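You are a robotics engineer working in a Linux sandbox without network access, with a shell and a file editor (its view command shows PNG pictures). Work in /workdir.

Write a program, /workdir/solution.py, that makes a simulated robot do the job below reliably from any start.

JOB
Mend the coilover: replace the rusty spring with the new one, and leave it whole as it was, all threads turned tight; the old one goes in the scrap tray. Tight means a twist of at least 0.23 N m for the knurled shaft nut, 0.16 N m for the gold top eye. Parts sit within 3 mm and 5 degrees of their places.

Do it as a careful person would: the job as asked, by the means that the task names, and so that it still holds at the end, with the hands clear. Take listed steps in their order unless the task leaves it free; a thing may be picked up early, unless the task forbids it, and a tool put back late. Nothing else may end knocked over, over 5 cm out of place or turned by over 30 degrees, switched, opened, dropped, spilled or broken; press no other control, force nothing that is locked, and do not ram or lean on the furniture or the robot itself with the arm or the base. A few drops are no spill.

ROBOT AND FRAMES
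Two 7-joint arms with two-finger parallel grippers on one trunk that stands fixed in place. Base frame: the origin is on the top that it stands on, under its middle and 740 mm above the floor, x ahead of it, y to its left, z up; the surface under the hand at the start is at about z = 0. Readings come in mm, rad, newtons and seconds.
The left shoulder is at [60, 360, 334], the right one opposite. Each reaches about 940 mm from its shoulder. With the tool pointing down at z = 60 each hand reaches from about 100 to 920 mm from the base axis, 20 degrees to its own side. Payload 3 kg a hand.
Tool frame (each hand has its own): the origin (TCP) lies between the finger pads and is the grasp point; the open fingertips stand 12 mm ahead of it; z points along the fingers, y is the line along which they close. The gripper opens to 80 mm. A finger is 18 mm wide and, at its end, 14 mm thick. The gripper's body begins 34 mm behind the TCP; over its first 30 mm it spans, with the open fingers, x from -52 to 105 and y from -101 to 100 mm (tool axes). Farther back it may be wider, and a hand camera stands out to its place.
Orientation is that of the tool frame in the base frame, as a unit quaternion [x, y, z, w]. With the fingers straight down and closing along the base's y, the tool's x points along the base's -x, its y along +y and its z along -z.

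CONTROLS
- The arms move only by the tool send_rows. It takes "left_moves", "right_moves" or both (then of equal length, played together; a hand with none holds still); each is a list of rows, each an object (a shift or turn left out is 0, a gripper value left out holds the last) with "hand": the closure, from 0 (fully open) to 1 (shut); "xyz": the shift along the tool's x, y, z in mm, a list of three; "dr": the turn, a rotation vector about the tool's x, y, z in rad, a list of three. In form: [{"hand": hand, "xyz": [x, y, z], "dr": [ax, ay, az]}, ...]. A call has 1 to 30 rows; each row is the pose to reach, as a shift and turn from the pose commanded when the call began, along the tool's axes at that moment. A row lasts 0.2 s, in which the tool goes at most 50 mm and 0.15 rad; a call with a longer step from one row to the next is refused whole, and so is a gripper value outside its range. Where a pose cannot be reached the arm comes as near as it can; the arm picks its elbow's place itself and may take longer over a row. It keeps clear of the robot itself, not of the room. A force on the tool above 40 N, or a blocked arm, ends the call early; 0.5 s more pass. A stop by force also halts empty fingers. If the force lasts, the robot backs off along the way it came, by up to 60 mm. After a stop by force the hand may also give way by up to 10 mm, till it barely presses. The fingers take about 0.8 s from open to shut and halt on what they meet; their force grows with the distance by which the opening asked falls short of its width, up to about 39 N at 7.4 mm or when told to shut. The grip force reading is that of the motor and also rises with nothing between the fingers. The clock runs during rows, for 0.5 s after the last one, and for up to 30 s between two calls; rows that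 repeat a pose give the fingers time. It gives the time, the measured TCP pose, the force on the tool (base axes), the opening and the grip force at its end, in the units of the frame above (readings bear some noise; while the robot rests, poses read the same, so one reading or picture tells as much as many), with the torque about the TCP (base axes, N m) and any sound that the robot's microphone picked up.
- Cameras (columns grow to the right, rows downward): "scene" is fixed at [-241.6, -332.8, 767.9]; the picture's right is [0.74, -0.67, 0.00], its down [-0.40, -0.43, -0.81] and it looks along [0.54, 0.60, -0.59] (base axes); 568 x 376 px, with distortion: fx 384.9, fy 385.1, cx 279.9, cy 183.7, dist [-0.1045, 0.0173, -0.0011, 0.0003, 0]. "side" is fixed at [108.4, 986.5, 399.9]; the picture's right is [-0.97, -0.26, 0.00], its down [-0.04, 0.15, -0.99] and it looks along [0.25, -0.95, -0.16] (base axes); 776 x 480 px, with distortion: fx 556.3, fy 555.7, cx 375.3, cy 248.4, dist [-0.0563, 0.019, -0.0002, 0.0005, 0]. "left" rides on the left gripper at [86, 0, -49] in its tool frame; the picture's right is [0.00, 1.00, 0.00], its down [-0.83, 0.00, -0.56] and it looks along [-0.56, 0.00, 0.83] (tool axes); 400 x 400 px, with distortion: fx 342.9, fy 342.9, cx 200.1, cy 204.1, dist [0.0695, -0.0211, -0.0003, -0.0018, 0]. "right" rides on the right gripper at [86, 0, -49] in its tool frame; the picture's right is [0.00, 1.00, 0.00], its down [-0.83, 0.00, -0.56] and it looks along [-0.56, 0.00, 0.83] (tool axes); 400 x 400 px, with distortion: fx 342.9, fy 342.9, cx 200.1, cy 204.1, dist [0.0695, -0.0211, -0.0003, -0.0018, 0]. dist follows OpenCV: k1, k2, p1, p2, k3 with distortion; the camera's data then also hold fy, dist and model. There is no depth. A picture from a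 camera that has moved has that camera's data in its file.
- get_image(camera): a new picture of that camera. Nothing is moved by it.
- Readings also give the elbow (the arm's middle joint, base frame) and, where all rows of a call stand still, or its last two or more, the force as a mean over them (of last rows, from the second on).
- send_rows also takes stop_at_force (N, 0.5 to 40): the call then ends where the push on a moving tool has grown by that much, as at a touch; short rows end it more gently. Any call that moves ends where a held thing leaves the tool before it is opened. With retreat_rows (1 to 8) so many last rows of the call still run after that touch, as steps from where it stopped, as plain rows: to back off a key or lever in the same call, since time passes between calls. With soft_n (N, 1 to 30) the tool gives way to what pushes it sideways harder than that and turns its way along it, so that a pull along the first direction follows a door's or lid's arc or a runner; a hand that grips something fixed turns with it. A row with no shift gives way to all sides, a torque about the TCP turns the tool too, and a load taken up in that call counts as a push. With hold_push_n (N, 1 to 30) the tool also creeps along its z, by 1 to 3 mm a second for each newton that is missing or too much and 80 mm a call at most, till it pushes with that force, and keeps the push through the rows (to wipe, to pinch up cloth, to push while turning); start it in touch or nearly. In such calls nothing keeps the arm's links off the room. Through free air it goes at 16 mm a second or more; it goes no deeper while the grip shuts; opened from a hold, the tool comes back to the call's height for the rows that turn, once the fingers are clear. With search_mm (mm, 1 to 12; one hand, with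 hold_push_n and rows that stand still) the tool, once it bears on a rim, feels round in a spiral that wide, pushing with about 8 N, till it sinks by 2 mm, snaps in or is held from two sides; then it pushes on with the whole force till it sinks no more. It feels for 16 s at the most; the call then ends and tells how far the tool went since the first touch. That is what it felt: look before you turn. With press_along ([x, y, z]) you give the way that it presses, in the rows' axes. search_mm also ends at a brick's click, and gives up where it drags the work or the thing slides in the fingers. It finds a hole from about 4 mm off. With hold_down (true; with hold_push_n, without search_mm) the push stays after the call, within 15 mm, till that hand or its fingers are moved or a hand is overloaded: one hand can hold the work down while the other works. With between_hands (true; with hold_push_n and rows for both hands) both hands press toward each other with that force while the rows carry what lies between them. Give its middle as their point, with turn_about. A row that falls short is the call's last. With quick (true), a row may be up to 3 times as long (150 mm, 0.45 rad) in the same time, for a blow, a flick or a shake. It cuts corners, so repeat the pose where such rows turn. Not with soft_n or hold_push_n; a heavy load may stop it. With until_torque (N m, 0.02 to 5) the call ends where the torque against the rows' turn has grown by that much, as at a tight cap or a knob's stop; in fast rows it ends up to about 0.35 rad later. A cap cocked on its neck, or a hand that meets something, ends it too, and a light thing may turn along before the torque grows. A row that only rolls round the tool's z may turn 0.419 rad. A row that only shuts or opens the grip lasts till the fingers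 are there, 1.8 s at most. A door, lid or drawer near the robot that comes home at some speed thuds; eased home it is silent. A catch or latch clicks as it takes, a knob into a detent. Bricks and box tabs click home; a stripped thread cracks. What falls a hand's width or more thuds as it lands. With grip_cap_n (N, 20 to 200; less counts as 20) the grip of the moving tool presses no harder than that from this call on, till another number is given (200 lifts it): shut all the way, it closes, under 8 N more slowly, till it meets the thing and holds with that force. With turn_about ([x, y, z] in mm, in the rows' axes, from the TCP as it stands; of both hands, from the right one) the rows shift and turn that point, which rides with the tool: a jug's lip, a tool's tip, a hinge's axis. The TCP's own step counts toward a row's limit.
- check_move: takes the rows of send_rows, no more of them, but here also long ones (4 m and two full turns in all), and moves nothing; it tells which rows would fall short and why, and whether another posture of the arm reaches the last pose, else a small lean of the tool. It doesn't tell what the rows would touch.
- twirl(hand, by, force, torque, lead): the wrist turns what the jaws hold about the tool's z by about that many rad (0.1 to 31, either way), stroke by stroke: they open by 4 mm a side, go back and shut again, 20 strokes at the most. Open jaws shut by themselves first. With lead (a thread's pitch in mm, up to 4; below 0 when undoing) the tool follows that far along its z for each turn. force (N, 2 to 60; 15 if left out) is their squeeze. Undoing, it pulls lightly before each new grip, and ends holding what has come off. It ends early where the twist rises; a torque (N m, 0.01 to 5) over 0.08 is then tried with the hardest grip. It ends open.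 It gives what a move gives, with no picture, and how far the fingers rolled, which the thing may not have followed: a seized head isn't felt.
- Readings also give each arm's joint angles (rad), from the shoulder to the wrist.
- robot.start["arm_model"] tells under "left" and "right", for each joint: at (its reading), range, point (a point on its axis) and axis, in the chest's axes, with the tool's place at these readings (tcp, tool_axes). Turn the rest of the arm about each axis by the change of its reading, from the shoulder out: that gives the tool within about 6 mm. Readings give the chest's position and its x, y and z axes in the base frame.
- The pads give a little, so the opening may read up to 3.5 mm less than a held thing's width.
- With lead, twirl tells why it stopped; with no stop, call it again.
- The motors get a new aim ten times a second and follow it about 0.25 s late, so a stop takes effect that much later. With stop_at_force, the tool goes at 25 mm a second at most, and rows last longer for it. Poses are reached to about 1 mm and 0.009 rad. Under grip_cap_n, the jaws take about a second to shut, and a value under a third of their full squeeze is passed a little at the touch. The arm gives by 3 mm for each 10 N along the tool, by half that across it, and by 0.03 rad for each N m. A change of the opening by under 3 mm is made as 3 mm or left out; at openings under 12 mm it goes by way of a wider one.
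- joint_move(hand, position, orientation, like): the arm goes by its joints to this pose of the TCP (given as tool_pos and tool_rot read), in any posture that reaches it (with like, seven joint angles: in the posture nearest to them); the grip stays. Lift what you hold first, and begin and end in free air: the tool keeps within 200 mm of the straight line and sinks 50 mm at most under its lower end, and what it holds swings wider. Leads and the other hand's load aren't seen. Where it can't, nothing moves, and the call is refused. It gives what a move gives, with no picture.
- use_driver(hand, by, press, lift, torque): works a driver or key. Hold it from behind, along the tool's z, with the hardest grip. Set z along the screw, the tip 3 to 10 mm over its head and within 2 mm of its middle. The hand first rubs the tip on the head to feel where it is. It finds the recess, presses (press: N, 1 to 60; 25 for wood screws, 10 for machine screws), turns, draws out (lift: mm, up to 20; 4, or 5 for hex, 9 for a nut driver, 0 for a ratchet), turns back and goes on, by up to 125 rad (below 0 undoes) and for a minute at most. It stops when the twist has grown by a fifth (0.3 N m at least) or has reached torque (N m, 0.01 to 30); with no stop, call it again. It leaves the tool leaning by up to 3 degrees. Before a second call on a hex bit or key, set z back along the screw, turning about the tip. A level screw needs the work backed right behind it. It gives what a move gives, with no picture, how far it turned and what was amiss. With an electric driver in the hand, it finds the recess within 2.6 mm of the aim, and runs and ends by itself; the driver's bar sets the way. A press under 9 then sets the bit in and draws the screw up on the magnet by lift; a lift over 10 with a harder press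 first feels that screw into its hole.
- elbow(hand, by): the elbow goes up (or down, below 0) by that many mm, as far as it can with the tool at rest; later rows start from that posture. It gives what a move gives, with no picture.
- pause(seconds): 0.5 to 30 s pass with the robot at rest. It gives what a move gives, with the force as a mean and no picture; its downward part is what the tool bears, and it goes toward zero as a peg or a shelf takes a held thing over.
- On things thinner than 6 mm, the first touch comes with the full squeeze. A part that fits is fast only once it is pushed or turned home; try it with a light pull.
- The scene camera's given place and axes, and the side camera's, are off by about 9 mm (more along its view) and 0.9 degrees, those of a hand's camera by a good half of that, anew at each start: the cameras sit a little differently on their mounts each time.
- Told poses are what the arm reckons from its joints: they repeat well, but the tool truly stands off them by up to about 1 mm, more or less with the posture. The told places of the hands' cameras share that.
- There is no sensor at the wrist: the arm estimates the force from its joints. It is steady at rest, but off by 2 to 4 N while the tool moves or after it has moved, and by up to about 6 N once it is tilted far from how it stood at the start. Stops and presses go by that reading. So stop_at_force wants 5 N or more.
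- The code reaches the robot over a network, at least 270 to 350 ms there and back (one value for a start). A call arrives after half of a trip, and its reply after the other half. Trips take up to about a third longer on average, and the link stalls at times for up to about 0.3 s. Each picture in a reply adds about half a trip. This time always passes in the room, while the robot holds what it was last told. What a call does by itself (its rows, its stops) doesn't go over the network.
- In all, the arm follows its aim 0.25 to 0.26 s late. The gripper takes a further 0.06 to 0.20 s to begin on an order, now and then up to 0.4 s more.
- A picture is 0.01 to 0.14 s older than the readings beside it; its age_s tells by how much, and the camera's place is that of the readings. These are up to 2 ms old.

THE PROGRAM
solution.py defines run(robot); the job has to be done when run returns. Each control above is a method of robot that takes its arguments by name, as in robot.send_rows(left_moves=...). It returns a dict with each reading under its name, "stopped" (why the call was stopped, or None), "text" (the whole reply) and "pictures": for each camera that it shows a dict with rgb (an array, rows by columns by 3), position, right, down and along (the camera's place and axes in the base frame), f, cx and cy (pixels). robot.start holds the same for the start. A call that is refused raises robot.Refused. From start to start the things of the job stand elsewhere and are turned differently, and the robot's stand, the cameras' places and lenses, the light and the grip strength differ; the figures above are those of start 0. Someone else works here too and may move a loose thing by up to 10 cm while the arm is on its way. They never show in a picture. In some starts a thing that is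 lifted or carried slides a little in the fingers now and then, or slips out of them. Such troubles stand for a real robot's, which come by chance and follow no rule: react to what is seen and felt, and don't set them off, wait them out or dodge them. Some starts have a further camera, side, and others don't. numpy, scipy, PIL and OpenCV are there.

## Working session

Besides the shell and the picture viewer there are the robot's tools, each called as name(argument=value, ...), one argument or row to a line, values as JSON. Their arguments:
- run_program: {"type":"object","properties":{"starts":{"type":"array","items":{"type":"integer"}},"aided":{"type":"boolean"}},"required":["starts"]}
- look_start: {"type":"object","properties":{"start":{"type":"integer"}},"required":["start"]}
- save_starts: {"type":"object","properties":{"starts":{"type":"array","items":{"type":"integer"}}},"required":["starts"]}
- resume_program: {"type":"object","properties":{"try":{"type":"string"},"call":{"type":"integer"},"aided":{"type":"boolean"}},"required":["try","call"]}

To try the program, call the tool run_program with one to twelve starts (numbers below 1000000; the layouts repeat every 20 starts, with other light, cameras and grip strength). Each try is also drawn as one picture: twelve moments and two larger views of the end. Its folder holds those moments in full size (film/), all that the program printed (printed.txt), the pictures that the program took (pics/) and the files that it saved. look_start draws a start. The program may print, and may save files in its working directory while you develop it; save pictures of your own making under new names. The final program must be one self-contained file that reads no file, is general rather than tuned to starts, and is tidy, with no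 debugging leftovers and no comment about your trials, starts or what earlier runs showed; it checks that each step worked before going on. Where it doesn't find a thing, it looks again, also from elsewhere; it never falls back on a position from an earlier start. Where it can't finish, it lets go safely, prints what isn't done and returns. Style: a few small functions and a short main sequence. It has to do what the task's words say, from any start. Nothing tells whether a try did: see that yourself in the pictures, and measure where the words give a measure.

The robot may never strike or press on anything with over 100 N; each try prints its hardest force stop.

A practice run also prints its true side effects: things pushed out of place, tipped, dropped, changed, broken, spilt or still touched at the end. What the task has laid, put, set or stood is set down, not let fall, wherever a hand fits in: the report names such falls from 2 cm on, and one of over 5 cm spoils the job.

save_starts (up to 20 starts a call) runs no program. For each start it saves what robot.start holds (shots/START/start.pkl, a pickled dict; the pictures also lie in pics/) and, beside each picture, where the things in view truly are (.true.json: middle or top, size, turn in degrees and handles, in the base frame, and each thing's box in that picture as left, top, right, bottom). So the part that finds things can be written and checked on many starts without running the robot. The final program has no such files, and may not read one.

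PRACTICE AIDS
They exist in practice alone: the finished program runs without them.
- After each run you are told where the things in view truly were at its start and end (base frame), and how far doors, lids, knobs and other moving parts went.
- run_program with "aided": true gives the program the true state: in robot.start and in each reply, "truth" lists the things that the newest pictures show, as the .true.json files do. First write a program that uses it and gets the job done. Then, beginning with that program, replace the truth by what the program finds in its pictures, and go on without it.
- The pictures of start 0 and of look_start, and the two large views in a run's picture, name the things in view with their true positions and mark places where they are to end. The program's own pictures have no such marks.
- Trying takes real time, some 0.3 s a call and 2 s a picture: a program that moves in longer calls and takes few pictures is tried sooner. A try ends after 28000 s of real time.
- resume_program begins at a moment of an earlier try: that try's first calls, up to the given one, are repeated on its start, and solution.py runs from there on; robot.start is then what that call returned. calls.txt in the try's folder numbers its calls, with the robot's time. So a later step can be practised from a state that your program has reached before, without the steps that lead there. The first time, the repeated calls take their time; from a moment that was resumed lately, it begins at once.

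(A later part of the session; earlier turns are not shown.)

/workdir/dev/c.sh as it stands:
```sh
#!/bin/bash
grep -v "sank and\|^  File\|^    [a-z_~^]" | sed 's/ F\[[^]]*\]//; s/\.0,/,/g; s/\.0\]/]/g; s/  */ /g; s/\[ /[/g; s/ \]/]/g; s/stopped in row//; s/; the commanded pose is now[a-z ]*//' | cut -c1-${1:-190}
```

```bash
cd /workdir && cat runs/048_*/joint.txt | awk '{print}' | python3 -c "
import sys,re,numpy as np
R=[]
for l in sys.stdin:
    p=l.split(); R.append((p[0]=='l',int(p[2][2]),int(p[4]),int(p[6]),float(p[8]),float(p[10]),float(p[12])))
R=np.array(R,float); print(len(R))
for lo,hi in ((-9,10),(10,30),(30,40),(40,50),(50,70),(70,500)):
    m=(R[:,2]>=lo)&(R[:,2]<hi)
    if m.any(): print('sink',lo,hi,m.sum(),'ok',R[m,1].mean().round(2),'miss>.3',(R[m,5]>.3).sum(),'dt/span',np.percentile(R[m,6]/np.maximum(R[m,4],.3),[10,50,90,100]).round(1))
for lo,hi in ((0,100),(100,150),(150,180),(180,200),(200,250),(250,900)):
    m=(R[:,3]>=lo)&(R[:,3]<hi)
    if m.any(): print('dev',lo,hi,m.sum(),'ok',R[m,1].mean().round(2),'miss>.3',(R[m,5]>.3).sum(),'dt/span',np.percentile(R[m,6]/np.maximum(R[m,4],.3),[10,50,90,100]).round(1))
"; grep -h "ok0" runs/048_*/joint.txt | head -30; awk '$11>0.3' runs/048_*/joint.txt | head -40
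```

```text
1559
sink -9 10 1515 ok 0.94 miss>.3 97 dt/span [ 1.6  1.8  2.8 32.2]
sink 10 30 32 ok 0.97 miss>.3 1 dt/span [1.7 2.  2.3 2.4]
sink 30 40 7 ok 1.0 miss>.3 0 dt/span [1.8 2.1 2.5 2.9]
sink 40 50 4 ok 1.0 miss>.3 0 dt/span [2.3 2.4 2.5 2.6]
sink 50 70 1 ok 1.0 miss>.3 0 dt/span [1.7 1.7 1.7 1.7]
dev 0 100 1285 ok 0.96 miss>.3 53 dt/span [ 1.6  1.8  2.5 32.2]
dev 100 150 130 ok 0.72 miss>.3 37 dt/span [ 0.   1.9  2.6 21.3]
dev 150 180 4 ok 1.0 miss>.3 0 dt/span [1.7 2.1 2.3 2.4]
dev 180 200 11 ok 1.0 miss>.3 0 dt/span [ 2.2  2.7 14.8 21.4]
dev 200 250 21 ok 1.0 miss>.3 0 dt/span [ 2.1  2.5  3.7 12.7]
dev 250 900 108 ok 0.95 miss>.3 8 dt/span [ 2.2  2.9  7.9 20.3]
r t814 ok0 sink 22 dev 37 span 1.32 miss 1.32 dt 0.0 hold 0
r t780 ok0 sink 0 dev 116 span 2.44 miss 2.44 dt 0.0 hold 1
r t1246 ok0 sink 1 dev 91 span 3.89 miss 3.89 dt 0.0 hold 1
r t1537 ok0 sink 0 dev 73 span 1.57 miss 1.57 dt 0.0 hold 0
r t1548 ok0 sink 0 dev 119 span 3.85 miss 3.85 dt 0.0 hold 0
r t1559 ok0 sink 0 dev 116 span 4.09 miss 4.09 dt 0.0 hold 0
r t1567 ok0 sink 0 dev 261 span 2.45 miss 1.04 dt 4.0 hold 0
r t1767 ok0 sink 0 dev 57 span 3.54 miss 3.54 dt 0.0 hold 0
r t1826 ok0 sink 0 dev 112 span 3.90 miss 3.90 dt 0.0 hold 0
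r t1837 ok0 sink 2 dev 54 span 3.58 miss 3.58 dt 0.0 hold 0
r t1854 ok0 sink 4 dev 54 span 3.58 miss 3.58 dt 0.0 hold 0
r t1865 ok0 sink 2 dev 55 span 3.59 miss 3.59 dt 0.0 hold 0
r t1881 ok0 sink 4 dev 55 span 3.58 miss 3.58 dt 0.0 hold 0
r t1895 ok0 sink 0 dev 70 span 3.32 miss 3.32 dt 0.0 hold 0
r t1905 ok0 sink 0 dev 82 span 3.59 miss 3.59 dt 0.0 hold 0
r t1955 ok0 sink 4 dev 59 span 3.97 miss 3.97 dt 0.0 hold 0
r t1966 ok0 sink 5 dev 58 span 3.96 miss 3.96 dt 0.0 hold 0
r t1983 ok0 sink 5 dev 59 span 3.96 miss 3.96 dt 0.0 hold 0
r t1993 ok0 sink 4 dev 58 span 3.97 miss 3.97 dt 0.0 hold 0
r t2009 ok0 sink 5 dev 59 span 3.96 miss 3.96 dt 0.0 hold 0
r t2024 ok0 sink 0 dev 94 span 3.94 miss 3.94 dt 0.0 hold 0
r t2034 ok0 sink 8 dev 93 span 3.98 miss 3.98 dt 0.0 hold 0
r t2087 ok0 sink 7 dev 54 span 3.79 miss 3.79 dt 0.0 hold 0
r t2103 ok0 sink 0 dev 113 span 3.88 miss 3.88 dt 0.0 hold 0
r t2114 ok0 sink 0 dev 113 span 3.90 miss 3.90 dt 0.0 hold 0
r t2128 ok0 sink 0 dev 112 span 3.91 miss 3.91 dt 0.0 hold 0
r t2143 ok0 sink 0 dev 109 span 4.06 miss 4.06 dt 0.0 hold 0
r t2154 ok0 sink 1 dev 102 span 4.11 miss 4.11 dt 0.0 hold 0
r t2252 ok0 sink 8 dev 93 span 3.98 miss 3.98 dt 0.0 hold 0
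r t2263 ok0 sink 8 dev 93 span 3.99 miss 3.99 dt 0.0 hold 0
r t2327 ok1 sink 0 dev 7 span 3.39 miss 0.39 dt 5.5 hold 0
r t444 ok1 sink 0 dev 5 span 4.71 miss 0.33 dt 7.3 hold 0
r t814 ok0 sink 22 dev 37 span 1.32 miss 1.32 dt 0.0 hold 0
r t780 ok0 sink 0 dev 116 span 2.44 miss 2.44 dt 0.0 hold 1
r t594 ok1 sink 4 dev 6 span 2.76 miss 0.31 dt 4.8 hold 0
r t605 ok1 sink 3 dev 8 span 4.54 miss 0.31 dt 7.2 hold 0
r t616 ok1 sink 0 dev 0 span 3.13 miss 0.31 dt 5.2 hold 0
r t1596 ok1 sink 3 dev 16 span 1.69 miss 0.31 dt 3.4 hold 0
r t1246 ok0 sink 1 dev 91 span 3.89 miss 3.89 dt 0.0 hold 1
r t1537 ok0 sink 0 dev 73 span 1.57 miss 1.57 dt 0.0 hold 0
r t1548 ok0 sink 0 dev 119 span 3.85 miss 3.85 dt 0.0 hold 0
r t1559 ok0 sink 0 dev 116 span 4.09 miss 4.09 dt 0.0 hold 0
r t1567 ok0 sink 0 dev 261 span 2.45 miss 1.04 dt 4.0 hold 0
r t1767 ok0 sink 0 dev 57 span 3.54 miss 3.54 dt 0.0 hold 0
r t1826 ok0 sink 0 dev 112 span 3.90 miss 3.90 dt 0.0 hold 0
r t1837 ok0 sink 2 dev 54 span 3.58 miss 3.58 dt 0.0 hold 0
r t1854 ok0 sink 4 dev 54 span 3.58 miss 3.58 dt 0.0 hold 0
r t1865 ok0 sink 2 dev 55 span 3.59 miss 3.59 dt 0.0 hold 0
r t1881 ok0 sink 4 dev 55 span 3.58 miss 3.58 dt 0.0 hold 0
r t1895 ok0 sink 0 dev 70 span 3.32 miss 3.32 dt 0.0 hold 0
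r t1905 ok0 sink 0 dev 82 span 3.59 miss 3.59 dt 0.0 hold 0
r t1955 ok0 sink 4 dev 59 span 3.97 miss 3.97 dt 0.0 hold 0
r t1966 ok0 sink 5 dev 58 span 3.96 miss 3.96 dt 0.0 hold 0
r t1983 ok0 sink 5 dev 59 span 3.96 miss 3.96 dt 0.0 hold 0
r t1993 ok0 sink 4 dev 58 span 3.97 miss 3.97 dt 0.0 hold 0
r t2009 ok0 sink 5 dev 59 span 3.96 miss 3.96 dt 0.0 hold 0
r t2024 ok0 sink 0 dev 94 span 3.94 miss 3.94 dt 0.0 hold 0
r t2034 ok0 sink 8 dev 93 span 3.98 miss 3.98 dt 0.0 hold 0
r t2087 ok0 sink 7 dev 54 span 3.79 miss 3.79 dt 0.0 hold 0
r t2103 ok0 sink 0 dev 113 span 3.88 miss 3.88 dt 0.0 hold 0
r t2114 ok0 sink 0 dev 113 span 3.90 miss 3.90 dt 0.0 hold 0
r t2128 ok0 sink 0 dev 112 span 3.91 miss 3.91 dt 0.0 hold 0
r t2143 ok0 sink 0 dev 109 span 4.06 miss 4.06 dt 0.0 hold 0
r t2154 ok0 sink 1 dev 102 span 4.11 miss 4.11 dt 0.0 hold 0
r t2252 ok0 sink 8 dev 93 span 3.98 miss 3.98 dt 0.0 hold 0
r t2263 ok0 sink 8 dev 93 span 3.99 miss 3.99 dt 0.0 hold 0
r t2263 ok0 sink 0 dev 262 span 2.31 miss 2.31 dt 0.0 hold 0
r t2269 ok0 sink 0 dev 53 span 3.52 miss 3.52 dt 0.0 hold 0
r t2283 ok0 sink 6 dev 50 span 3.57 miss 3.57 dt 0.0 hold 0
r t2299 ok0 sink 1 dev 103 span 4.11 miss 4.11 dt 0.0 hold 0
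```

```bash
cd /workdir && sed -n 30,110p runs/048_start340/log.txt | dev/c.sh 200
```

```text
look seat t625 r105/0 0.85 [559.7 -180.2 6.] tilt 0 err [-1.3 -0.2 0.] tt 0 
look main t639 r90/72 0.67 [316.4 168.5 124.] tilt 0 err [-1.6 -1.5 0.] tt 0 
 plan main tower () r90/72 > [460 -40 0] 120/72
 pick t657 r90/72 [316.1 164.3 293.6] w52.3 [([317, 170, 263], -90, 0)] dev 0 0
 INJECT [316.3 164.3 298.6] [3. 16.5 0.] [([322, 195, 200], -64, 54)]
yellow main spring: it slipped out of the fingers
look main t670 r90/72 0.27 [316.6 181.7 124.] tilt 0 err [-5.4 -13.3 -76.] tt 54 BAD
 furnish [array([2.9, 0.5]), array([14.9, -5.])]
 FAIL [381.9 137.6 198.5] 30/0 at t715 r30/1 [384.7 139.1 206.4] w80.0 [0.9 0.3 0.1 2. 0. 0.8 -2.7] None
yellow main spring: the arm did not get there
look main t728 r90/72 0.27 [316.6 181.9 124.] tilt 0 err [-5.4 -13.1 -76.] tt 54 BAD
 furnish [array([3. , -0.2]), array([15.7, -4.7])]
look main t774 r135/0 0.18 [341.8 181. 113.7] tilt 90 err [21.8 -14. -86.3] tt 54 BAD
look main t788 r315/0 0.40 [318.5 172.8 153.4] tilt 0 err [-1.5 -22.2 -46.6] tt 54 BAD
 STOP t797 [384.6 217.9 251.6]  5 (right hand): the force on the tool passed its limit at 62 N (the readings are from after the []
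 FAIL [384. 217.6 219.4] 270/20 at t797 r271/20 [384.6 217.9 251.6] w80.0 [1.1 0.7 -0. 1.3 -0.1 1.5 -0.5] None
yellow main spring: the arm did not get there
look main t809 r90/72 0.31 [317. 175. 149.8] tilt 0 err [-3. -20. -50.2] tt 54 BAD
 furnish [array([3. , 0.5]), array([17.8, -4.2])]
look main t851 r135/0 0.29 [340.8 175.9 122.3] tilt 81 err [21.8 -19.1 -77.7] tt 54 BAD
look main t869 r75/0 0.37 [284.1 117.3 36.9] tilt 82 err [-34.9 -77.7 -163.1] tt 54 BAD
look main t886 r165/20 0.32 [309.2 201. 105.9] tilt 82 err [-9.8 6. -94.1] tt 54 BAD
look main t917 r180/0 0.18 [320. 145.4 108.1] tilt 74 err [1. -49.6 -91.9] tt 54 BAD
look main t933 r0/0 0.24 [283.8 114.1 34.6] tilt 85 err [-35.2 -80.9 -165.4] tt 54 BAD
look main t952 r135/0 0.00 [330.9 256. 71.2] tilt 56 err [11.9 61. -128.8] tt 54 BAD
look main t979 r75/0 0.31 [284.2 169.8 113.7] tilt 90 err [-34.8 -25.2 -86.3] tt 54 BAD
 STOP t999 [374.3 242.6 252.1]  5 (right hand): the force on the tool passed its limit at 49 N (the readings are from after the []
 FAIL [374.3 241.7 213.1] 135/0 at t999 r135/0 [374.3 242.6 252.1] w80.0 [1.1 0.5 0. 1.6 0. 1.1 1.9] None
yellow main spring: the arm did not get there
look main t1010 r90/72 0.32 [316.3 175.5 148.8] tilt 0 err [-1.7 -20.5 -51.2] tt 54 BAD
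 furnish [array([2.7, 0.2]), array([17.6, -4.2])]
look main t1054 r135/0 0.28 [422.2 50.5 33.9] tilt 81 err [103.2 -145.5 -166.1] tt 54 BAD
look main t1074 r165/0 0.41 [316.2 174.5 154.2] tilt 0 err [-2.8 -21.5 -45.8] tt 54 BAD
look main t1085 r90/72 0.34 [313.1 173. 154.2] tilt 0 err [-5.9 -23. -45.8] tt 54 BAD
 STOP t1094 [374.6 205. 227.6]  5 (right hand): the force on the tool passed its limit at 41 N (the readings are from after the []
 FAIL [374.5 204.5 190.8] 225/20 at t1094 r225/20 [374.6 205. 227.6] w80.0 [1.1 0.6 -0. 1.4 0.1 1.5 0.2] None
yellow main spring: the arm did not get there
look main t1106 r90/72 0.32 [314.8 176. 148.] tilt 0 err [-4.2 -20. -52.] tt 54 BAD
 furnish [array([2.9, 0.6]), array([18.4, -4.9])]
look main t1150 r135/0 0.25 [343.6 175.8 110.3] tilt 87 err [24.6 -20.2 -89.7] tt 54 BAD
look main t1172 r210/0 0.41 [314.1 174.6 156.5] tilt 0 err [-4.9 -21.4 -43.5] tt 54 BAD
look main t1184 r90/72 0.33 [316.1 173.5 156.5] tilt 0 err [-2.9 -22.5 -43.5] tt 54 BAD
look main t1201 r75/0 0.38 [304.8 185.9 125.5] tilt 37 err [-14.2 -10.1 -74.5] tt 54 BAD
look main t1232 r135/0 0.42 [310.5 170.7 144.5] tilt 0 err [-8.5 -25.3 -55.5] tt 54 BAD
look main t1244 r90/72 0.32 [314.8 177.9 144.5] tilt 0 err [-4.2 -18.1 -55.5] tt 54 BAD
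 STOP t1254 [307.4 171.7 223.2]  5 (right hand): the force on the tool passed its limit at 94 N (the readings are from after the []
 FAIL [304.8 167.2 193.6] 315/35 at t1254 r315/35 [307.4 171.7 223.2] w80.0 [1.3 0.4 -0. 1.8 -0.5 1.3 -0.8] None
yellow main spring: the arm did not get there
look main t1266 r90/71 0.29 [316.4 181.2 124.] tilt 0 err [7.4 -12.8 -76.] tt 54 BAD
 furnish [array([2.8, 0.3]), array([18.2, -5.4])]
 FAIL [314.1 233.6 227.1] 150/0 at t1312 r150/0 [313.3 235.5 237.] w79.9 [1.2 0.4 -0. 1.8 0. 1. 1.7] None
yellow main spring: the arm did not get there
look main t1324 r90/72 0.28 [316.9 181.6 124.] tilt 0 err [1.9 -13.4 -76.] tt 55 BAD
 furnish [array([2.8, 0.6]), array([16.9, -4.3])]
look main t1364 r15/0 0.44 [316.5 164.1 134.7] tilt 12 err [1.5 -30.9 -65.3] tt 55 BAD
look main t1378 r90/72 0.30 [314.1 182.9 134.7] tilt 12 err [-0.9 -12.1 -65.3] tt 55 BAD
look main t1399 r135/0 0.15 [345.7 129.9 33.7] tilt 90 err [30.7 -65.1 -166.3] tt 55 BAD
look main t1418 r210/0 0.41 [282.6 117.8 34.1] tilt 93 err [-32.4 -77.2 -165.9] tt 55 BAD
look main t1433 r330/0 0.27 [354.3 121.7 30.8] tilt 89 err [39.3 -73.3 -169.2] tt 55 BAD
look main t1459 r225/0 0.23 [326.2 179.4 128.] tilt 0 err [11.2 -15.6 -72.] tt 55 BAD
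look main t1475 r0/0 0.15 [319. 199.4 113.7] tilt 89 err [4. 4.4 -86.3] tt 55 BAD
 STOP t1486 [320.8 270.2 240.8]  5 (right hand): the force on the tool passed its limit at 64 N (the readings are from after the []
 FAIL [321.1 269.8 190.8] 210/20 at t1486 r210/20 [320.8 270.2 240.8] w79.9 [1.1 0.7 0. 1.2 0.2 1.5 0.6] None
yellow main spring: the arm did not get there
look main t1497 r90/72 0.27 [316.8 182.3 124.] tilt 0 err [1.8 -12.7 -76.] tt 55 BAD
 furnish [array([2.9, 0.5]), array([17. , -4.6])]
look main t1540 r315/0 0.27 [289. 160.8 107.2] tilt 83 err [-26. -34.2 -92.8] tt 55 BAD
look main t1555 r135/0 0.20 [343.7 178.5 113.7] tilt 90 err [28.7 -16.5 -86.3] tt 54 BAD
look main t1573 r75/0 0.43 [315.3 184. 166.6] tilt 0 err [0.3 -11. -33.4] tt 54 BAD
look main t1585 r255/0 0.55 [314.2 204.9 184.6] tilt 25 err [-0.8 9.9 -15.4] tt 54 BAD
look main t1599 r240/0 0.54 [314.6 196.4 190.8] tilt 44 err [-0.4 1.4 -9.2] tt 54 BAD
 plan main tower () r279/0 > [500 -280 0] 270/-45
 pick t1627 r279/0 [305.9 249.5 249.7] w50.9 [([311, 218, 231], -34, 50)] dev 2 7
 put t1639 r270/-45 [500.4 -279.7 78.] w50.9 [([501, -289, 42], -56, 6)] dev 0 1
look main t1659 r210/0 0.68 [500.3 -293.3 40.] tilt 0 err [-1.7 -0.3 0.] tt 0 
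 plan main tower () r270/0 > [460. -40. 0.] 255/0
 pick t1678 r270/0 [499.9 -293.7 72.6] w52.1 [([500, -293, 40], -56, 0)] dev 4 8
 put t1687 r255/0 [458.6 -40.7 72.6] w52.1 [([459, -40, 40], -71, 0)] dev 7 20
look main t1699 r120/72 0.76 [458.1 -41.1 40.] tilt 0 err [-0.9 -1.1 0.] tt 0 
RECOVERED 1 t1699
look main t1705 r120/72 0.76 [457.9 -41. 40.] tilt 0 err [-1.1 -1. 0.] tt 0 
```

```bash
cd /workdir && for s in 345 348 354; do echo "=== $s"; head -1 runs/048_start$s/log.txt | dev/c.sh 200; tac runs/048_start$s/log.txt | sed '/INJECT/q' | tac | dev/c.sh 170 | head -32; done
```

```text
=== 345
 furnish [array([6.6, 1.3]), array([9.3, 1.2])]
 INJECT [219.6 114.2 297.8] [30. -2.6 0.] [([193, 134, 26], 55, 90)]
yellow main spring: it slipped out of the fingers
look main t1666 r90/72 0.10 [392.6 157.1 33.7] tilt 90 err [200.6 24.1 7.7] tt 90 BAD
 furnish [array([6.7, 1.5]), array([10.1, 1.7])]
look main t1710 r300/0 0.61 [190.7 132.2 25.7] tilt 90 err [-1.3 -0.8 -0.3] tt 90 
 plan main damper () r145/0 > [220 120 0] 90/81
 pick t1735 r145/0 [165.5 149.3 29.4] w51.5 [([192, 132, 26], 56, 90)] dev 12 26
 put t1748 r90/81 [219.5 121.6 71.9] w51.2 [([221, 160, 55], 72, 57)] dev 0 0
look main t1754 r90/72 0.14 [295.8 188.6 25.7] tilt 90 err [-6.2 63.6 -0.3] tt 90 BAD
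 furnish [array([6.8, 1.6]), array([9.5, 2.4])]
look main t1798 r135/0 0.56 [300.8 124.2 25.7] tilt 89 err [-1.2 -0.8 -0.3] tt 90 
 plan main damper () r268/35 > [200 160 0] 270/-55
 pick RAISED something is in the way of the fingers t1820 r268/35 [302.2 156.4 89.5] w73.2 [([302, 125, 26], 178, 90)] dev 0 4
yellow main spring: something is in the way of the fingers
look main t1841 r225/0 0.58 [299.7 122.7 25.7] tilt 89 err [-2.3 -2.3 -0.3] tt 90 
 plan main damper () None
look main t1862 r225/0 0.57 [299.8 122.7 25.7] tilt 89 err [-2.2 -2.3 -0.3] tt 90 
 plan main table ([-7],) None
 drag main ('r15/50', array([296.5, 121.8, 66.]), array([-50., 0., 0.]))
 drawn True t1884 r15/50 [245. 122.1 135.6] w79.5 [([302, 125, 26], 178, 90)]
look main t1900 r225/0 0.60 [299.8 123.2 25.7] tilt 89 err [-2.2 -1.8 -0.3] tt 90 
 plan main damper () None
look main t1921 r225/0 0.61 [301.8 124.7 25.7] tilt 89 err [-0.2 -0.3 -0.3] tt 90 
 plan main table ([-7],) None
 drag main ('r15/50', array([298.5, 123.8, 66.]), array([-50., 0., 0.]))
 drawn True t1943 r15/50 [249.8 124.7 135.3] w80.0 [([302, 125, 26], 178, 90)]
look main t1959 r225/0 0.57 [299.7 122.9 25.7] tilt 89 err [-2.3 -2.1 -0.3] tt 90 
 plan main damper () None
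look main t1980 r225/0 0.62 [301.6 124.9 25.7] tilt 89 err [-0.4 -0.1 -0.3] tt 90 
 plan main table ([-7],) None
 drag main ('r15/50', array([298.3, 124. , 66.]), array([-50., 0., 0.]))
 drawn True t2002 r15/50 [247.4 123.9 135.4] w80.0 [([302, 125, 26], 178, 90)]
=== 348
 furnish [array([-2. , -1.2]), array([3.3, -3.2])]
 INJECT [319.9 113.1 297.2] [4.1 16.5 0.] [([313, 188, 33], -88, 78)]
yellow main spring: it slipped out of the fingers
look main t709 r90/72 0.47 [309.5 188.9 25.7] tilt 90 err [-3.5 0.9 -7.3] tt 78 BAD
look main t729 r75/0 0.72 [312.7 187.1 33.1] tilt 74 err [-0.3 -0.9 0.1] tt 78 
 plan main tower () None
look eye t753 r330/0 0.51 [200.3 139.7 20.] tilt 0 err [0.3 -0.3 0.] tt 0 dh -5 
 plan eye table () r190/0 > [200 140 0] 195/0
 pick t778 r190/0 [199.9 139.3 27.9] w13.9 [([200, 140, 20], -171, 0)] dev 9 19
 put t786 r195/0 [199.8 140.4 27.8] w13.9 [([200, 141, 20], -165, 0)] dev 9 19
look main t809 r180/0 0.66 [312.5 187.1 33.1] tilt 74 err [-0.5 -0.9 0.1] tt 78 
 plan main table () None
 furnish [array([-2.7, -1.8]), array([4.9, -3.])]
look new t858 r195/0 0.69 [278.4 225.9 13.] tilt 0 err [0.4 -1.1 0.] tt 0 
 plan new table () r315/35 > [300 -80 0] 0/35
 FAIL [279.1 225.2 20.] 315/35 at t876 r315/35 [278.6 225.7 158.5] w73.7 [1.4 0.6 -0.1 1.6 -0.5 1.3 -0.8] None
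 pick RAISED the arm did not get there t876 r315/35 [278.6 225.7 158.5] w73.7 [([278, 227, 13], 16, 0)] dev 0 0
yellow main spring: the arm did not get there
look main t895 r75/0 0.70 [312.5 187.4 33.1] tilt 74 err [-0.5 -0.6 0.1] tt 78 
 plan main tower () None
look eye t915 r345/0 0.44 [199.9 141. 20.] tilt 0 err [-0.1 0. 0.] tt 0 dh -5 
 plan eye table () r189/0 > [200 140 0] 195/0
 pick RAISED the fingers did not get it squarely t940 r190/0 [200.5 141.8 26.9] w0.0 [([128, 158, 20], -164, 0)] dev 3 6
yellow main spring: the fingers did not get it squarely
look main t960 r90/0 0.54 [310.8 183.9 25.7] tilt 90 err [-2.2 -4.1 -7.3] tt 78 BAD
 plan main tower () None
look eye t983 r90/0 0.63 [274.4 186. 71.4] tilt 0 err [146.4 28. 51.4] tt 0 dh -58 BAD
look eye t998 r240/0 0.52 [303.8 175.2 64.8] tilt 81 err [175.8 17.2 44.8] tt 0 dh -81 BAD
look eye t1017 r165/0 0.57 [297.6 190.7 64.8] tilt 81 err [169.6 32.7 44.8] tt 0 dh -58 BAD
 furnish [array([-2.3, -2.4]), array([2.3, -3.6])]
look eye t1059 r15/0 0.59 [305.7 179.8 71.4] tilt 0 err [177.7 21.8 51.4] tt 0 dh -59 BAD
 plan eye table () r226/20 > [300 -60 0] 0/20
 pick RAISED something is in the way of the fingers t1082 r226/20 [305.2 180.5 92.3] w52.1 [([128, 158, 20], -164, 0)] dev 0 1
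=== 354
 furnish [array([1.2, 1.4]), array([6.1, 0.3])]
 INJECT [269.8 14.4 297.5] [27.1 -9.3 0.] [([459, -64, 26], 23, 90)]
yellow main spring: it slipped out of the fingers
look main t717 r105/72 0.10 [284.7 55.4 33.7] tilt 90 err [-174.3 119.4 7.7] tt 90 BAD
 furnish [array([1.7, 1.8]), array([5.8, 0.8])]
look main t758 r285/0 0.65 [459.5 -64.9 25.7] tilt 90 err [0.5 -0.9 -0.3] tt 90 
 plan main tower () None
look eye t779 r300/20 0.42 [360.2 -122.3 20.] tilt 0 err [0.2 -1.3 0.] tt 0 dh -4 
 plan eye table () r280/0 > [300 200 0] 330/0
 pick t812 r280/0 [359.8 -122.9 27.2] w29.2 [([359, -121, 20], -165, 0)] dev 10 10
 put t822 r330/0 [300.4 200.3 27.7] w29.2 [([298, 201, 20], -116, 0)] dev 1 2
look main t841 r300/0 0.66 [459.2 -64.8 25.7] tilt 90 err [0.2 -0.8 -0.3] tt 90 
 plan main table () None
look main t861 r300/0 0.66 [459.4 -64.6 25.7] tilt 90 err [0.4 -0.6 -0.3] tt 90 
 plan main table ([-7],) None
 drag main ('r345/35', array([459.9, -64.7, 66.4]), array([-48.3, -12.9, 0.]))
 drawn True t883 r345/35 [410.4 -78. 136.] w79.7 [([459, -64, 26], 23, 90)]
look main t900 r300/0 0.66 [459.2 -64.6 25.7] tilt 90 err [0.2 -0.6 -0.3] tt 90 
 plan main tower () None
look main t920 r300/0 0.65 [458. -64.1 25.7] tilt 90 err [-1. -0.1 -0.3] tt 90 
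 plan main table ([-7],) None
 drag main ('r345/35', array([458.5, -64.2, 66.4]), array([-48.3, -12.9, 0.]))
 drawn True t942 r345/35 [410.1 -76.5 136.1] w79.9 [([459, -64, 26], 23, 90)]
look main t959 r150/0 0.57 [459.1 -65.2 25.7] tilt 90 err [0.1 -1.2 -0.3] tt 90 
 plan main tower () None
look main t975 r300/0 0.65 [459.1 -64.7 25.7] tilt 90 err [0.1 -0.7 -0.3] tt 90 
 plan main table ([-7],) None
 drag main ('r345/35', array([459.5, -64.8, 66.4]), array([-48.3, -12.9, 0.]))
 drawn True t997 r345/35 [410.4 -77.6 136.3] w79.9 [([459, -64, 26], 23, 90)]
look main t1014 r300/0 0.66 [458.8 -64.1 25.7] tilt 90 err [-0.2 -0.1 -0.3] tt 90 
 plan main tower () None
look main t1034 r300/0 0.66 [459.2 -64.6 25.7] tilt 90 err [0.2 -0.6 -0.3] tt 90 
 plan main table ([-7],) None
```

```bash
cd /workdir && grep -h INJECT runs/046_*/log.txt runs/048_*/log.txt | python3 -c "
import sys,re,numpy as np
R=[]
for l in sys.stdin:
    n=[float(x) for x in re.findall(r'-?\d+\.?\d*',l)]
    if len(n)>=11: R.append((n[2],np.hypot(n[3],n[4]),np.hypot(n[6]-n[0]-1.5*n[3],n[7]-n[1]-1.5*n[4]),n[8],n[10]))
    else: R.append((n[2],np.hypot(n[3],n[4]),999,0,0))
R=np.array(R)
for name,m in (('low',R[:,0]<280),('slow',(R[:,0]>280)&(R[:,1]<22)),('mid',(R[:,0]>280)&(R[:,1]>=22)&(R[:,1]<33)),('fast',(R[:,0]>280)&(R[:,1]>=33))):
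    print(name,m.sum(),np.sort(R[m,2]).astype(int))
"
echo; for r in 040 041 043 044 045; do grep -H -A3 "main spring: it slipped" runs/${r}_*/log.txt runs/${r}_*/printed.txt 2>/dev/null | grep -c "slipped"; done; grep -B2 -A2 "main spring: it slipped" runs/04[0134]_*/log.txt | dev/c.sh 200 | grep -v "^--" | cut -c6- | head -90
```

```text
low 12 [  3   5   5   5   6   6   8  64 126 200 226 999]
slow 26 [   1    5    6    6    8   13   14   17   25   51  101  103  111  114
  114  157  169  179  184  288  294  296  349  381  411 1932]
mid 28 [ 12  20  22  22  29  42  46  75  75  77  85  89 114 122 126 135 155 161
 162 170 206 209 215 243 291 297 320 449]
fast 24 [  16   20   20   30   35   43   51   60   66   73   79   86  101  120
  121  159  218  248  339  340  414  564  999 1090]

1
2
2
5
1
040_start232/log.txt- STOP t613 [476.9 -23.4 297.6]  5 (right hand): the held thing left the tool['heard: thud']
040_start232/log.txt- put RAISED it slipped out of the fingers t613 r90/72 [476.9 -23.4 297.6] w0.0 [([645, -15, 47], -84, 29)]
040_start232/log.txt:yellow main spring: it slipped out of the fingers
040_start232/log.txt-look main t623 r90/72 0.02 [499.2 -0.2 90.2] tilt 14 err [-117.8 96.8 64.2] tt 90 BAD
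040_start232/log.txt-Traceback (most recent call last):
041_start235/log.txt- STOP t647 [560.4 -142.3 101.3]  6 (right hand): the held thing left the tool[]
041_start235/log.txt- put RAISED it slipped out of the fingers t647 r105/72 [560.4 -142.3 101.3] w0.0 [([549, 49, 27], 17, 92)] dev 0 1
041_start235/log.txt:yellow main spring: it slipped out of the fingers
041_start235/log.txt-look main t655 r105/72 0.04 [547.6 -116.2 99.] tilt 37 err [-1.4 -165.2 72.] tt 92 BAD
041_start235/log.txt-look main t679 r300/0 0.46 [555.4 40.1 52.2] tilt 74 err [6.4 -8.9 25.2] tt 92 BAD
041_start235/log.txt- STOP t824 [383.7 -21.5 274.7]  5 (right hand): the held thing left the tool['heard: thud']
041_start235/log.txt- put RAISED it slipped out of the fingers t824 r285/0 [383.7 -21.5 274.7] w0.0 [([402, -17, 13], 50, 166)] dev 1 3
041_start235/log.txt:yellow main spring: it slipped out of the fingers
041_start235/log.txt-look main t839 r135/-1 0.47 [577.1 21.2 41.5] tilt 74 err [28.1 -27.8 14.5] tt 92 BAD
041_start235/log.txt-look main t862 r225/0 0.44 [575.9 42.2 25.7] tilt 89 err [26.9 -6.8 -1.3] tt 92 BAD
043_start262/log.txt- STOP t673 [368.1 -36.7 204.4]  9 (right hand): the held thing left the tool[]
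043_start262/log.txt- pick RAISED it slipped out of the fingers t673 r90/72 [368.1 -36.7 204.4] w9.2 [([369, -30, 124], -91, 0)] dev 0 1
043_start262/log.txt:yellow main spring: it slipped out of the fingers
043_start262/log.txt-look main t682 r90/72 0.70 [368.5 -31.9 124.] tilt 0 err [-0.5 -1.9 0.] tt 0 
043_start262/log.txt- plan main tower () r90/72 > [560 -180 0] 105/72
043_start266/log.txt- STOP t1648 [181.7 160.9 297.7]  7 (right hand): the held thing left the tool['heard: thud, thud']
043_start266/log.txt- put RAISED it slipped out of the fingers t1648 r90/72 [181.7 160.9 297.7] w0.0 [] dev 2 11
043_start266/log.txt:yellow main spring: it slipped out of the fingers
043_start266/log.txt-look main t1658 r90/72 0.07 [251.3 237. 31.2] tilt 81 err None None 
043_start266/log.txt-look main t1687 r300/0 0.42 [283.9 421.6 25.7] tilt 90 err None None 
044_start285/log.txt- STOP t1008 [226. 115.4 197.1]  4 (right hand): the held thing left the tool[]
044_start285/log.txt- put RAISED it slipped out of the fingers t1008 r90/72 [226. 115.4 197.1] w0.0 [([284, 114, 29], -70, 85)] dev 0 0
044_start285/log.txt:yellow main spring: it slipped out of the fingers
044_start285/log.txt-look main t1017 r90/72 0.42 [274.3 141.1 25.7] tilt 90 err [5.3 6.1 -0.3] tt 90 BAD
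044_start285/log.txt-look main t1037 r150/0 0.67 [272.1 134.5 25.7] tilt 90 err [3.1 -0.5 -0.3] tt 90 BAD
044_start286/log.txt- STOP t638 [180.5 155. 298.4]  4 (right hand): the held thing left the tool['heard: thud']
044_start286/log.txt- put RAISED it slipped out of the fingers t638 r90/72 [180.5 155. 298.4] w0.0 [([324, 447, 42], 57, 121)] dev 0 2
044_start286/log.txt:yellow main spring: it slipped out of the fingers
044_start286/log.txt-look main t648 r90/72 0.00 [165.6 147.7 40.] tilt 0 err [-158.4 -299.3 -2.] tt 121 BAD
044_start286/log.txt-look main t671 r270/0 0.46 [321.2 460. 25.7] tilt 89 err [-2.8 13. -16.3] tt 121 BAD
044_start286/log.txt- STOP t963 [417.8 -218.6 222.6]  5 (right hand): the held thing left the tool[]
044_start286/log.txt- put RAISED it slipped out of the fingers t963 r270/0 [417.8 -218.6 222.6] w8.8 [([527, -178, 26], 115, 90)] dev 8 27
044_start286/log.txt:yellow main spring: it slipped out of the fingers
044_start286/log.txt-look main t981 r90/0 0.11 [502.1 -259.1 25.7] tilt 90 err [-42.9 -41.1 -0.3] tt 90 BAD
044_start286/log.txt-look main t1015 r90/0 0.55 [543.7 -218.9 25.7] tilt 90 err [-1.3 -0.9 -0.3] tt 90 
044_start294/log.txt- STOP t683 [268. 15.8 184.8]  6 (right hand): the held thing left the tool[]
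044_start294/log.txt- pick RAISED it slipped out of the fingers t683 r105/72 [268. 15.8 184.8] w24.5 [([268, 20, 124], -89, 0)] dev 0 0
044_start294/log.txt:yellow main spring: it slipped out of the fingers
044_start294/log.txt-look main t690 r105/72 0.70 [266.6 18.9 124.] tilt 0 err [-1.4 -1.1 0.] tt 0 
044_start294/log.txt- plan main tower () r105/72 > [540 -380 0] 60/72
044_start294/log.txt- STOP t705 [267.5 15.4 242.8]  16 (right hand): the held thing left the tool[]
044_start294/log.txt- pick RAISED it slipped out of the fingers t705 r105/72 [267.5 15.4 242.8] w11.6 [([269, 19, 124], -81, 0)] dev 0 7
044_start294/log.txt:yellow main spring: it slipped out of the fingers
044_start294/log.txt-look main t714 r105/72 0.70 [267.5 18.1 124.] tilt 0 err [-1.5 -0.9 0.] tt 0 
044_start294/log.txt- plan main tower () r105/72 > [540 -380 0] 60/72
```

```bash
cd /workdir && for s in 341 349 343 347; do echo "=== $s"; grep "^survey" runs/048_start$s/log.txt | dev/c.sh 150; tac runs/048_start$s/log.txt | sed '/INJECT/q' | tac | dev/c.sh 150 | head -14; done
```

```text
=== 341
survey t61 [267.3 71.8] err [-0.7 1.8] tray [1. 5.] new [1.8 4.5] leaf [3. 2.8] wall 430 side 90/72 tower [440 -160] 105/72 cam [0.9 -1.1 0.2] [-0.9 0
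 INJECT [440.4 -164.7 230.4] [0. 0. 30.] [([632, -104, 26], 126, 90)]
yellow main spring: it slipped out of the fingers
look main t1621 r105/72 0.08 [368.5 -76.5 70.3] tilt 78 err [-272.5 39.5 44.3] tt 90 BAD
 furnish [array([0.3, 5.4]), array([3.4, 2.7])]
look main t1662 r180/-20 0.54 [641.3 -114.8 25.7] tilt 90 err [0.3 1.2 -0.3] tt 90 
 plan main damper () None
look washer t1682 r255/0 0.64 [540. -178.5 4.] tilt 0 err [0. 1.5 0.] tt 0 
 plan washer table () r75/20 > [560 -220 0] 0/20
 pick t1708 r75/20 [538.5 -177.7 16.2] w39.9 [([538, -179, 4], -90, 0)] dev 2 7
 put t1726 r0/20 [560.5 -219.2 16.1] w39.9 [([559, -220, 4], -165, 0)] dev 8 1
look main t1741 r180/-20 0.54 [640.9 -114.5 25.7] tilt 90 err [-0.1 1.5 -0.3] tt 90 
 plan main table () None
look main t1759 r180/-20 0.53 [641.6 -115. 25.7] tilt 90 err [0.6 1. -0.3] tt 90 
 plan main table ([-7],) None
=== 349
survey t65 [317.3 71.1] err [-0.7 1.1] tray [3.4 4.6] new [2.5 1.9] leaf [6.4 6.1] wall 430 side 90/72 tower [480 -20] 90/72 cam [-0.4 0.7 -2.6] [-0.4
 INJECT [317.1 66. 298.] [21.1 -4.9 0.] [([708, 186, 26], -9, 90)]
yellow main spring: it slipped out of the fingers
look main t689 r90/72 0.17 [342.2 103.3 33.7] tilt 90 err [-364.8 -82.7 7.7] tt 90 BAD
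 furnish [array([3.1, 4.3]), array([6. , 6.1])]
look main t736 r30/0 0.29 [280.9 16.8 30.2] tilt 92 err [-426.1 -169.2 4.2] tt 90 BAD
look main t756 r315/0 0.25 [353.5 25.4 33.7] tilt 90 err [-353.5 -160.6 7.7] tt 90 BAD
look main t776 r30/0 0.35 [285.2 16.3 37.7] tilt 77 err [-421.8 -169.7 11.7] tt 90 BAD
 FAIL [607.3 122.4 481.2] 210/0 at t797 r201/2 [545.7 152. 481.] w79.9 [0.7 0.8 0.4 0.5 -0.2 1.9 0.5] None
yellow main spring: the arm did not get there
look main t809 r90/72 0.17 [342.8 102.2 33.7] tilt 90 err [-364.2 -83.8 7.7] tt 90 BAD
 furnish [array([3.2, 4.6]), array([4.3, 4.9])]
look main t851 r30/0 0.20 [287.6 20.1 39.7] tilt 90 err [-419.4 -165.9 13.7] tt 90 BAD
look main t869 r195/0 0.25 [350.9 19.4 34.9] tilt 79 err [-356.1 -166.6 8.9] tt 90 BAD
look main t887 r30/0 0.22 [289.6 27.9 33.7] tilt 90 err [-417.4 -158.1 7.7] tt 90 BAD
=== 343
survey t64 [266.9 170.2] err [-1.1 0.2] tray [6.2 1.3] new [5.5 -0.8] leaf [9.1 -1.4] wall 441 side 90/72 tower [400 -140] 90/72 cam [2. 0.9 7.6] [-0.
 INJECT [266.8 164.4 297.8] [7.2 30. 0.] [([92, 619, 26], -117, 90)]
yellow main spring: it slipped out of the fingers
look main t692 r90/72 0.13 [287.6 204.7 33.7] tilt 90 err [183.6 -436.3 7.7] tt 90 BAD
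 furnish [array([6.2, 1.2]), array([9.6, 0.5])]
look main t739 r30/0 0.29 [230.4 117.9 33.7] tilt 90 err [126.4 -523.1 7.7] tt 90 BAD
look main t761 r330/0 0.28 [304. 117.5 33.7] tilt 89 err [200. -523.5 7.7] tt 90 BAD
look main t776 r270/0 0.38 [237.4 115.8 42.1] tilt 72 err [133.4 -525.2 16.1] tt 90 BAD
look main t806 r45/0 0.05 [417.8 246.3 42.] tilt 75 err [313.8 -394.7 16.] tt 90 BAD
look main t821 r225/-20 0.00 [675.6 195.7 25.7] tilt 90 err [571.6 -445.3 -0.3] tt 90 BAD
look main t850 r225/0 0.36 [231.1 120. 32.3] tilt 84 err [127.1 -521. 6.3] tt 90 BAD
look main t868 r240/0 0.31 [231.6 122.4 36.8] tilt 79 err [127.6 -518.6 10.8] tt 90 BAD
look main t884 r330/0 0.31 [303.9 124.2 33.7] tilt 90 err [199.9 -516.8 7.7] tt 90 BAD
look main t912 r30/0 0.20 [301.7 120.4 33.7] tilt 90 err [197.7 -520.6 7.7] tt 90 BAD
look main t928 r255/0 0.30 [297.9 118.2 39.7] tilt 89 err [193.9 -522.8 13.7] tt 90 BAD
=== 347
survey t66 [367.6 218.5] err [-0.4 -1.5] tray [2.3 -2.1] new [2.2 -4.1] leaf [6.3 -2.] wall 432 side 90/72 tower [220 220] 90/72 cam [-1.5 0.6 -3.1] [
 INJECT [219.4 214. 297.9] [32.2 19.4 0.] [([-37, 92, 26], 83, 90)]
yellow main spring: it slipped out of the fingers
look main t1048 r90/72 0.11 [391.9 249.3 33.7] tilt 90 err [425.9 137.3 7.7] tt 90 BAD
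 furnish [array([2. , -1.8]), array([6.8, -2.8])]
look main t1092 r30/0 0.29 [331.5 158.7 30.3] tilt 93 err [365.5 46.7 4.3] tt 90 BAD
look main t1113 r15/0 0.36 [331.8 163.8 25.7] tilt 90 err [365.8 51.8 -0.3] tt 90 BAD
look main t1133 r30/0 0.21 [339.1 180.2 36.7] tilt 73 err [373.1 68.2 10.7] tt 90 BAD
look main t1166 r45/0 0.18 [403.2 168.8 30.5] tilt 87 err [437.2 56.8 4.5] tt 90 BAD
look main t1188 r30/0 0.31 [330.7 163.8 29.1] tilt 92 err [364.7 51.8 3.1] tt 90 BAD
look main t1214 r30/0 0.31 [356.2 190.8 109.1] tilt 79 err [390.2 78.8 83.1] tt 90 BAD
look main t1246 r240/0 0.22 [334.6 165.1 33.7] tilt 90 err [368.6 53.1 7.7] tt 90 BAD
look main t1267 r255/0 0.12 [375.3 183. 99.4] tilt 100 err [409.3 71. 73.4] tt 90 BAD
look main t1281 r75/0 0.18 [351.4 193.8 107.8] tilt 74 err [385.4 81.8 81.8] tt 90 BAD
look main t1312 r15/0 0.25 [332.3 162.1 29.] tilt 98 err [366.3 50.1 3.] tt 90 BAD
```

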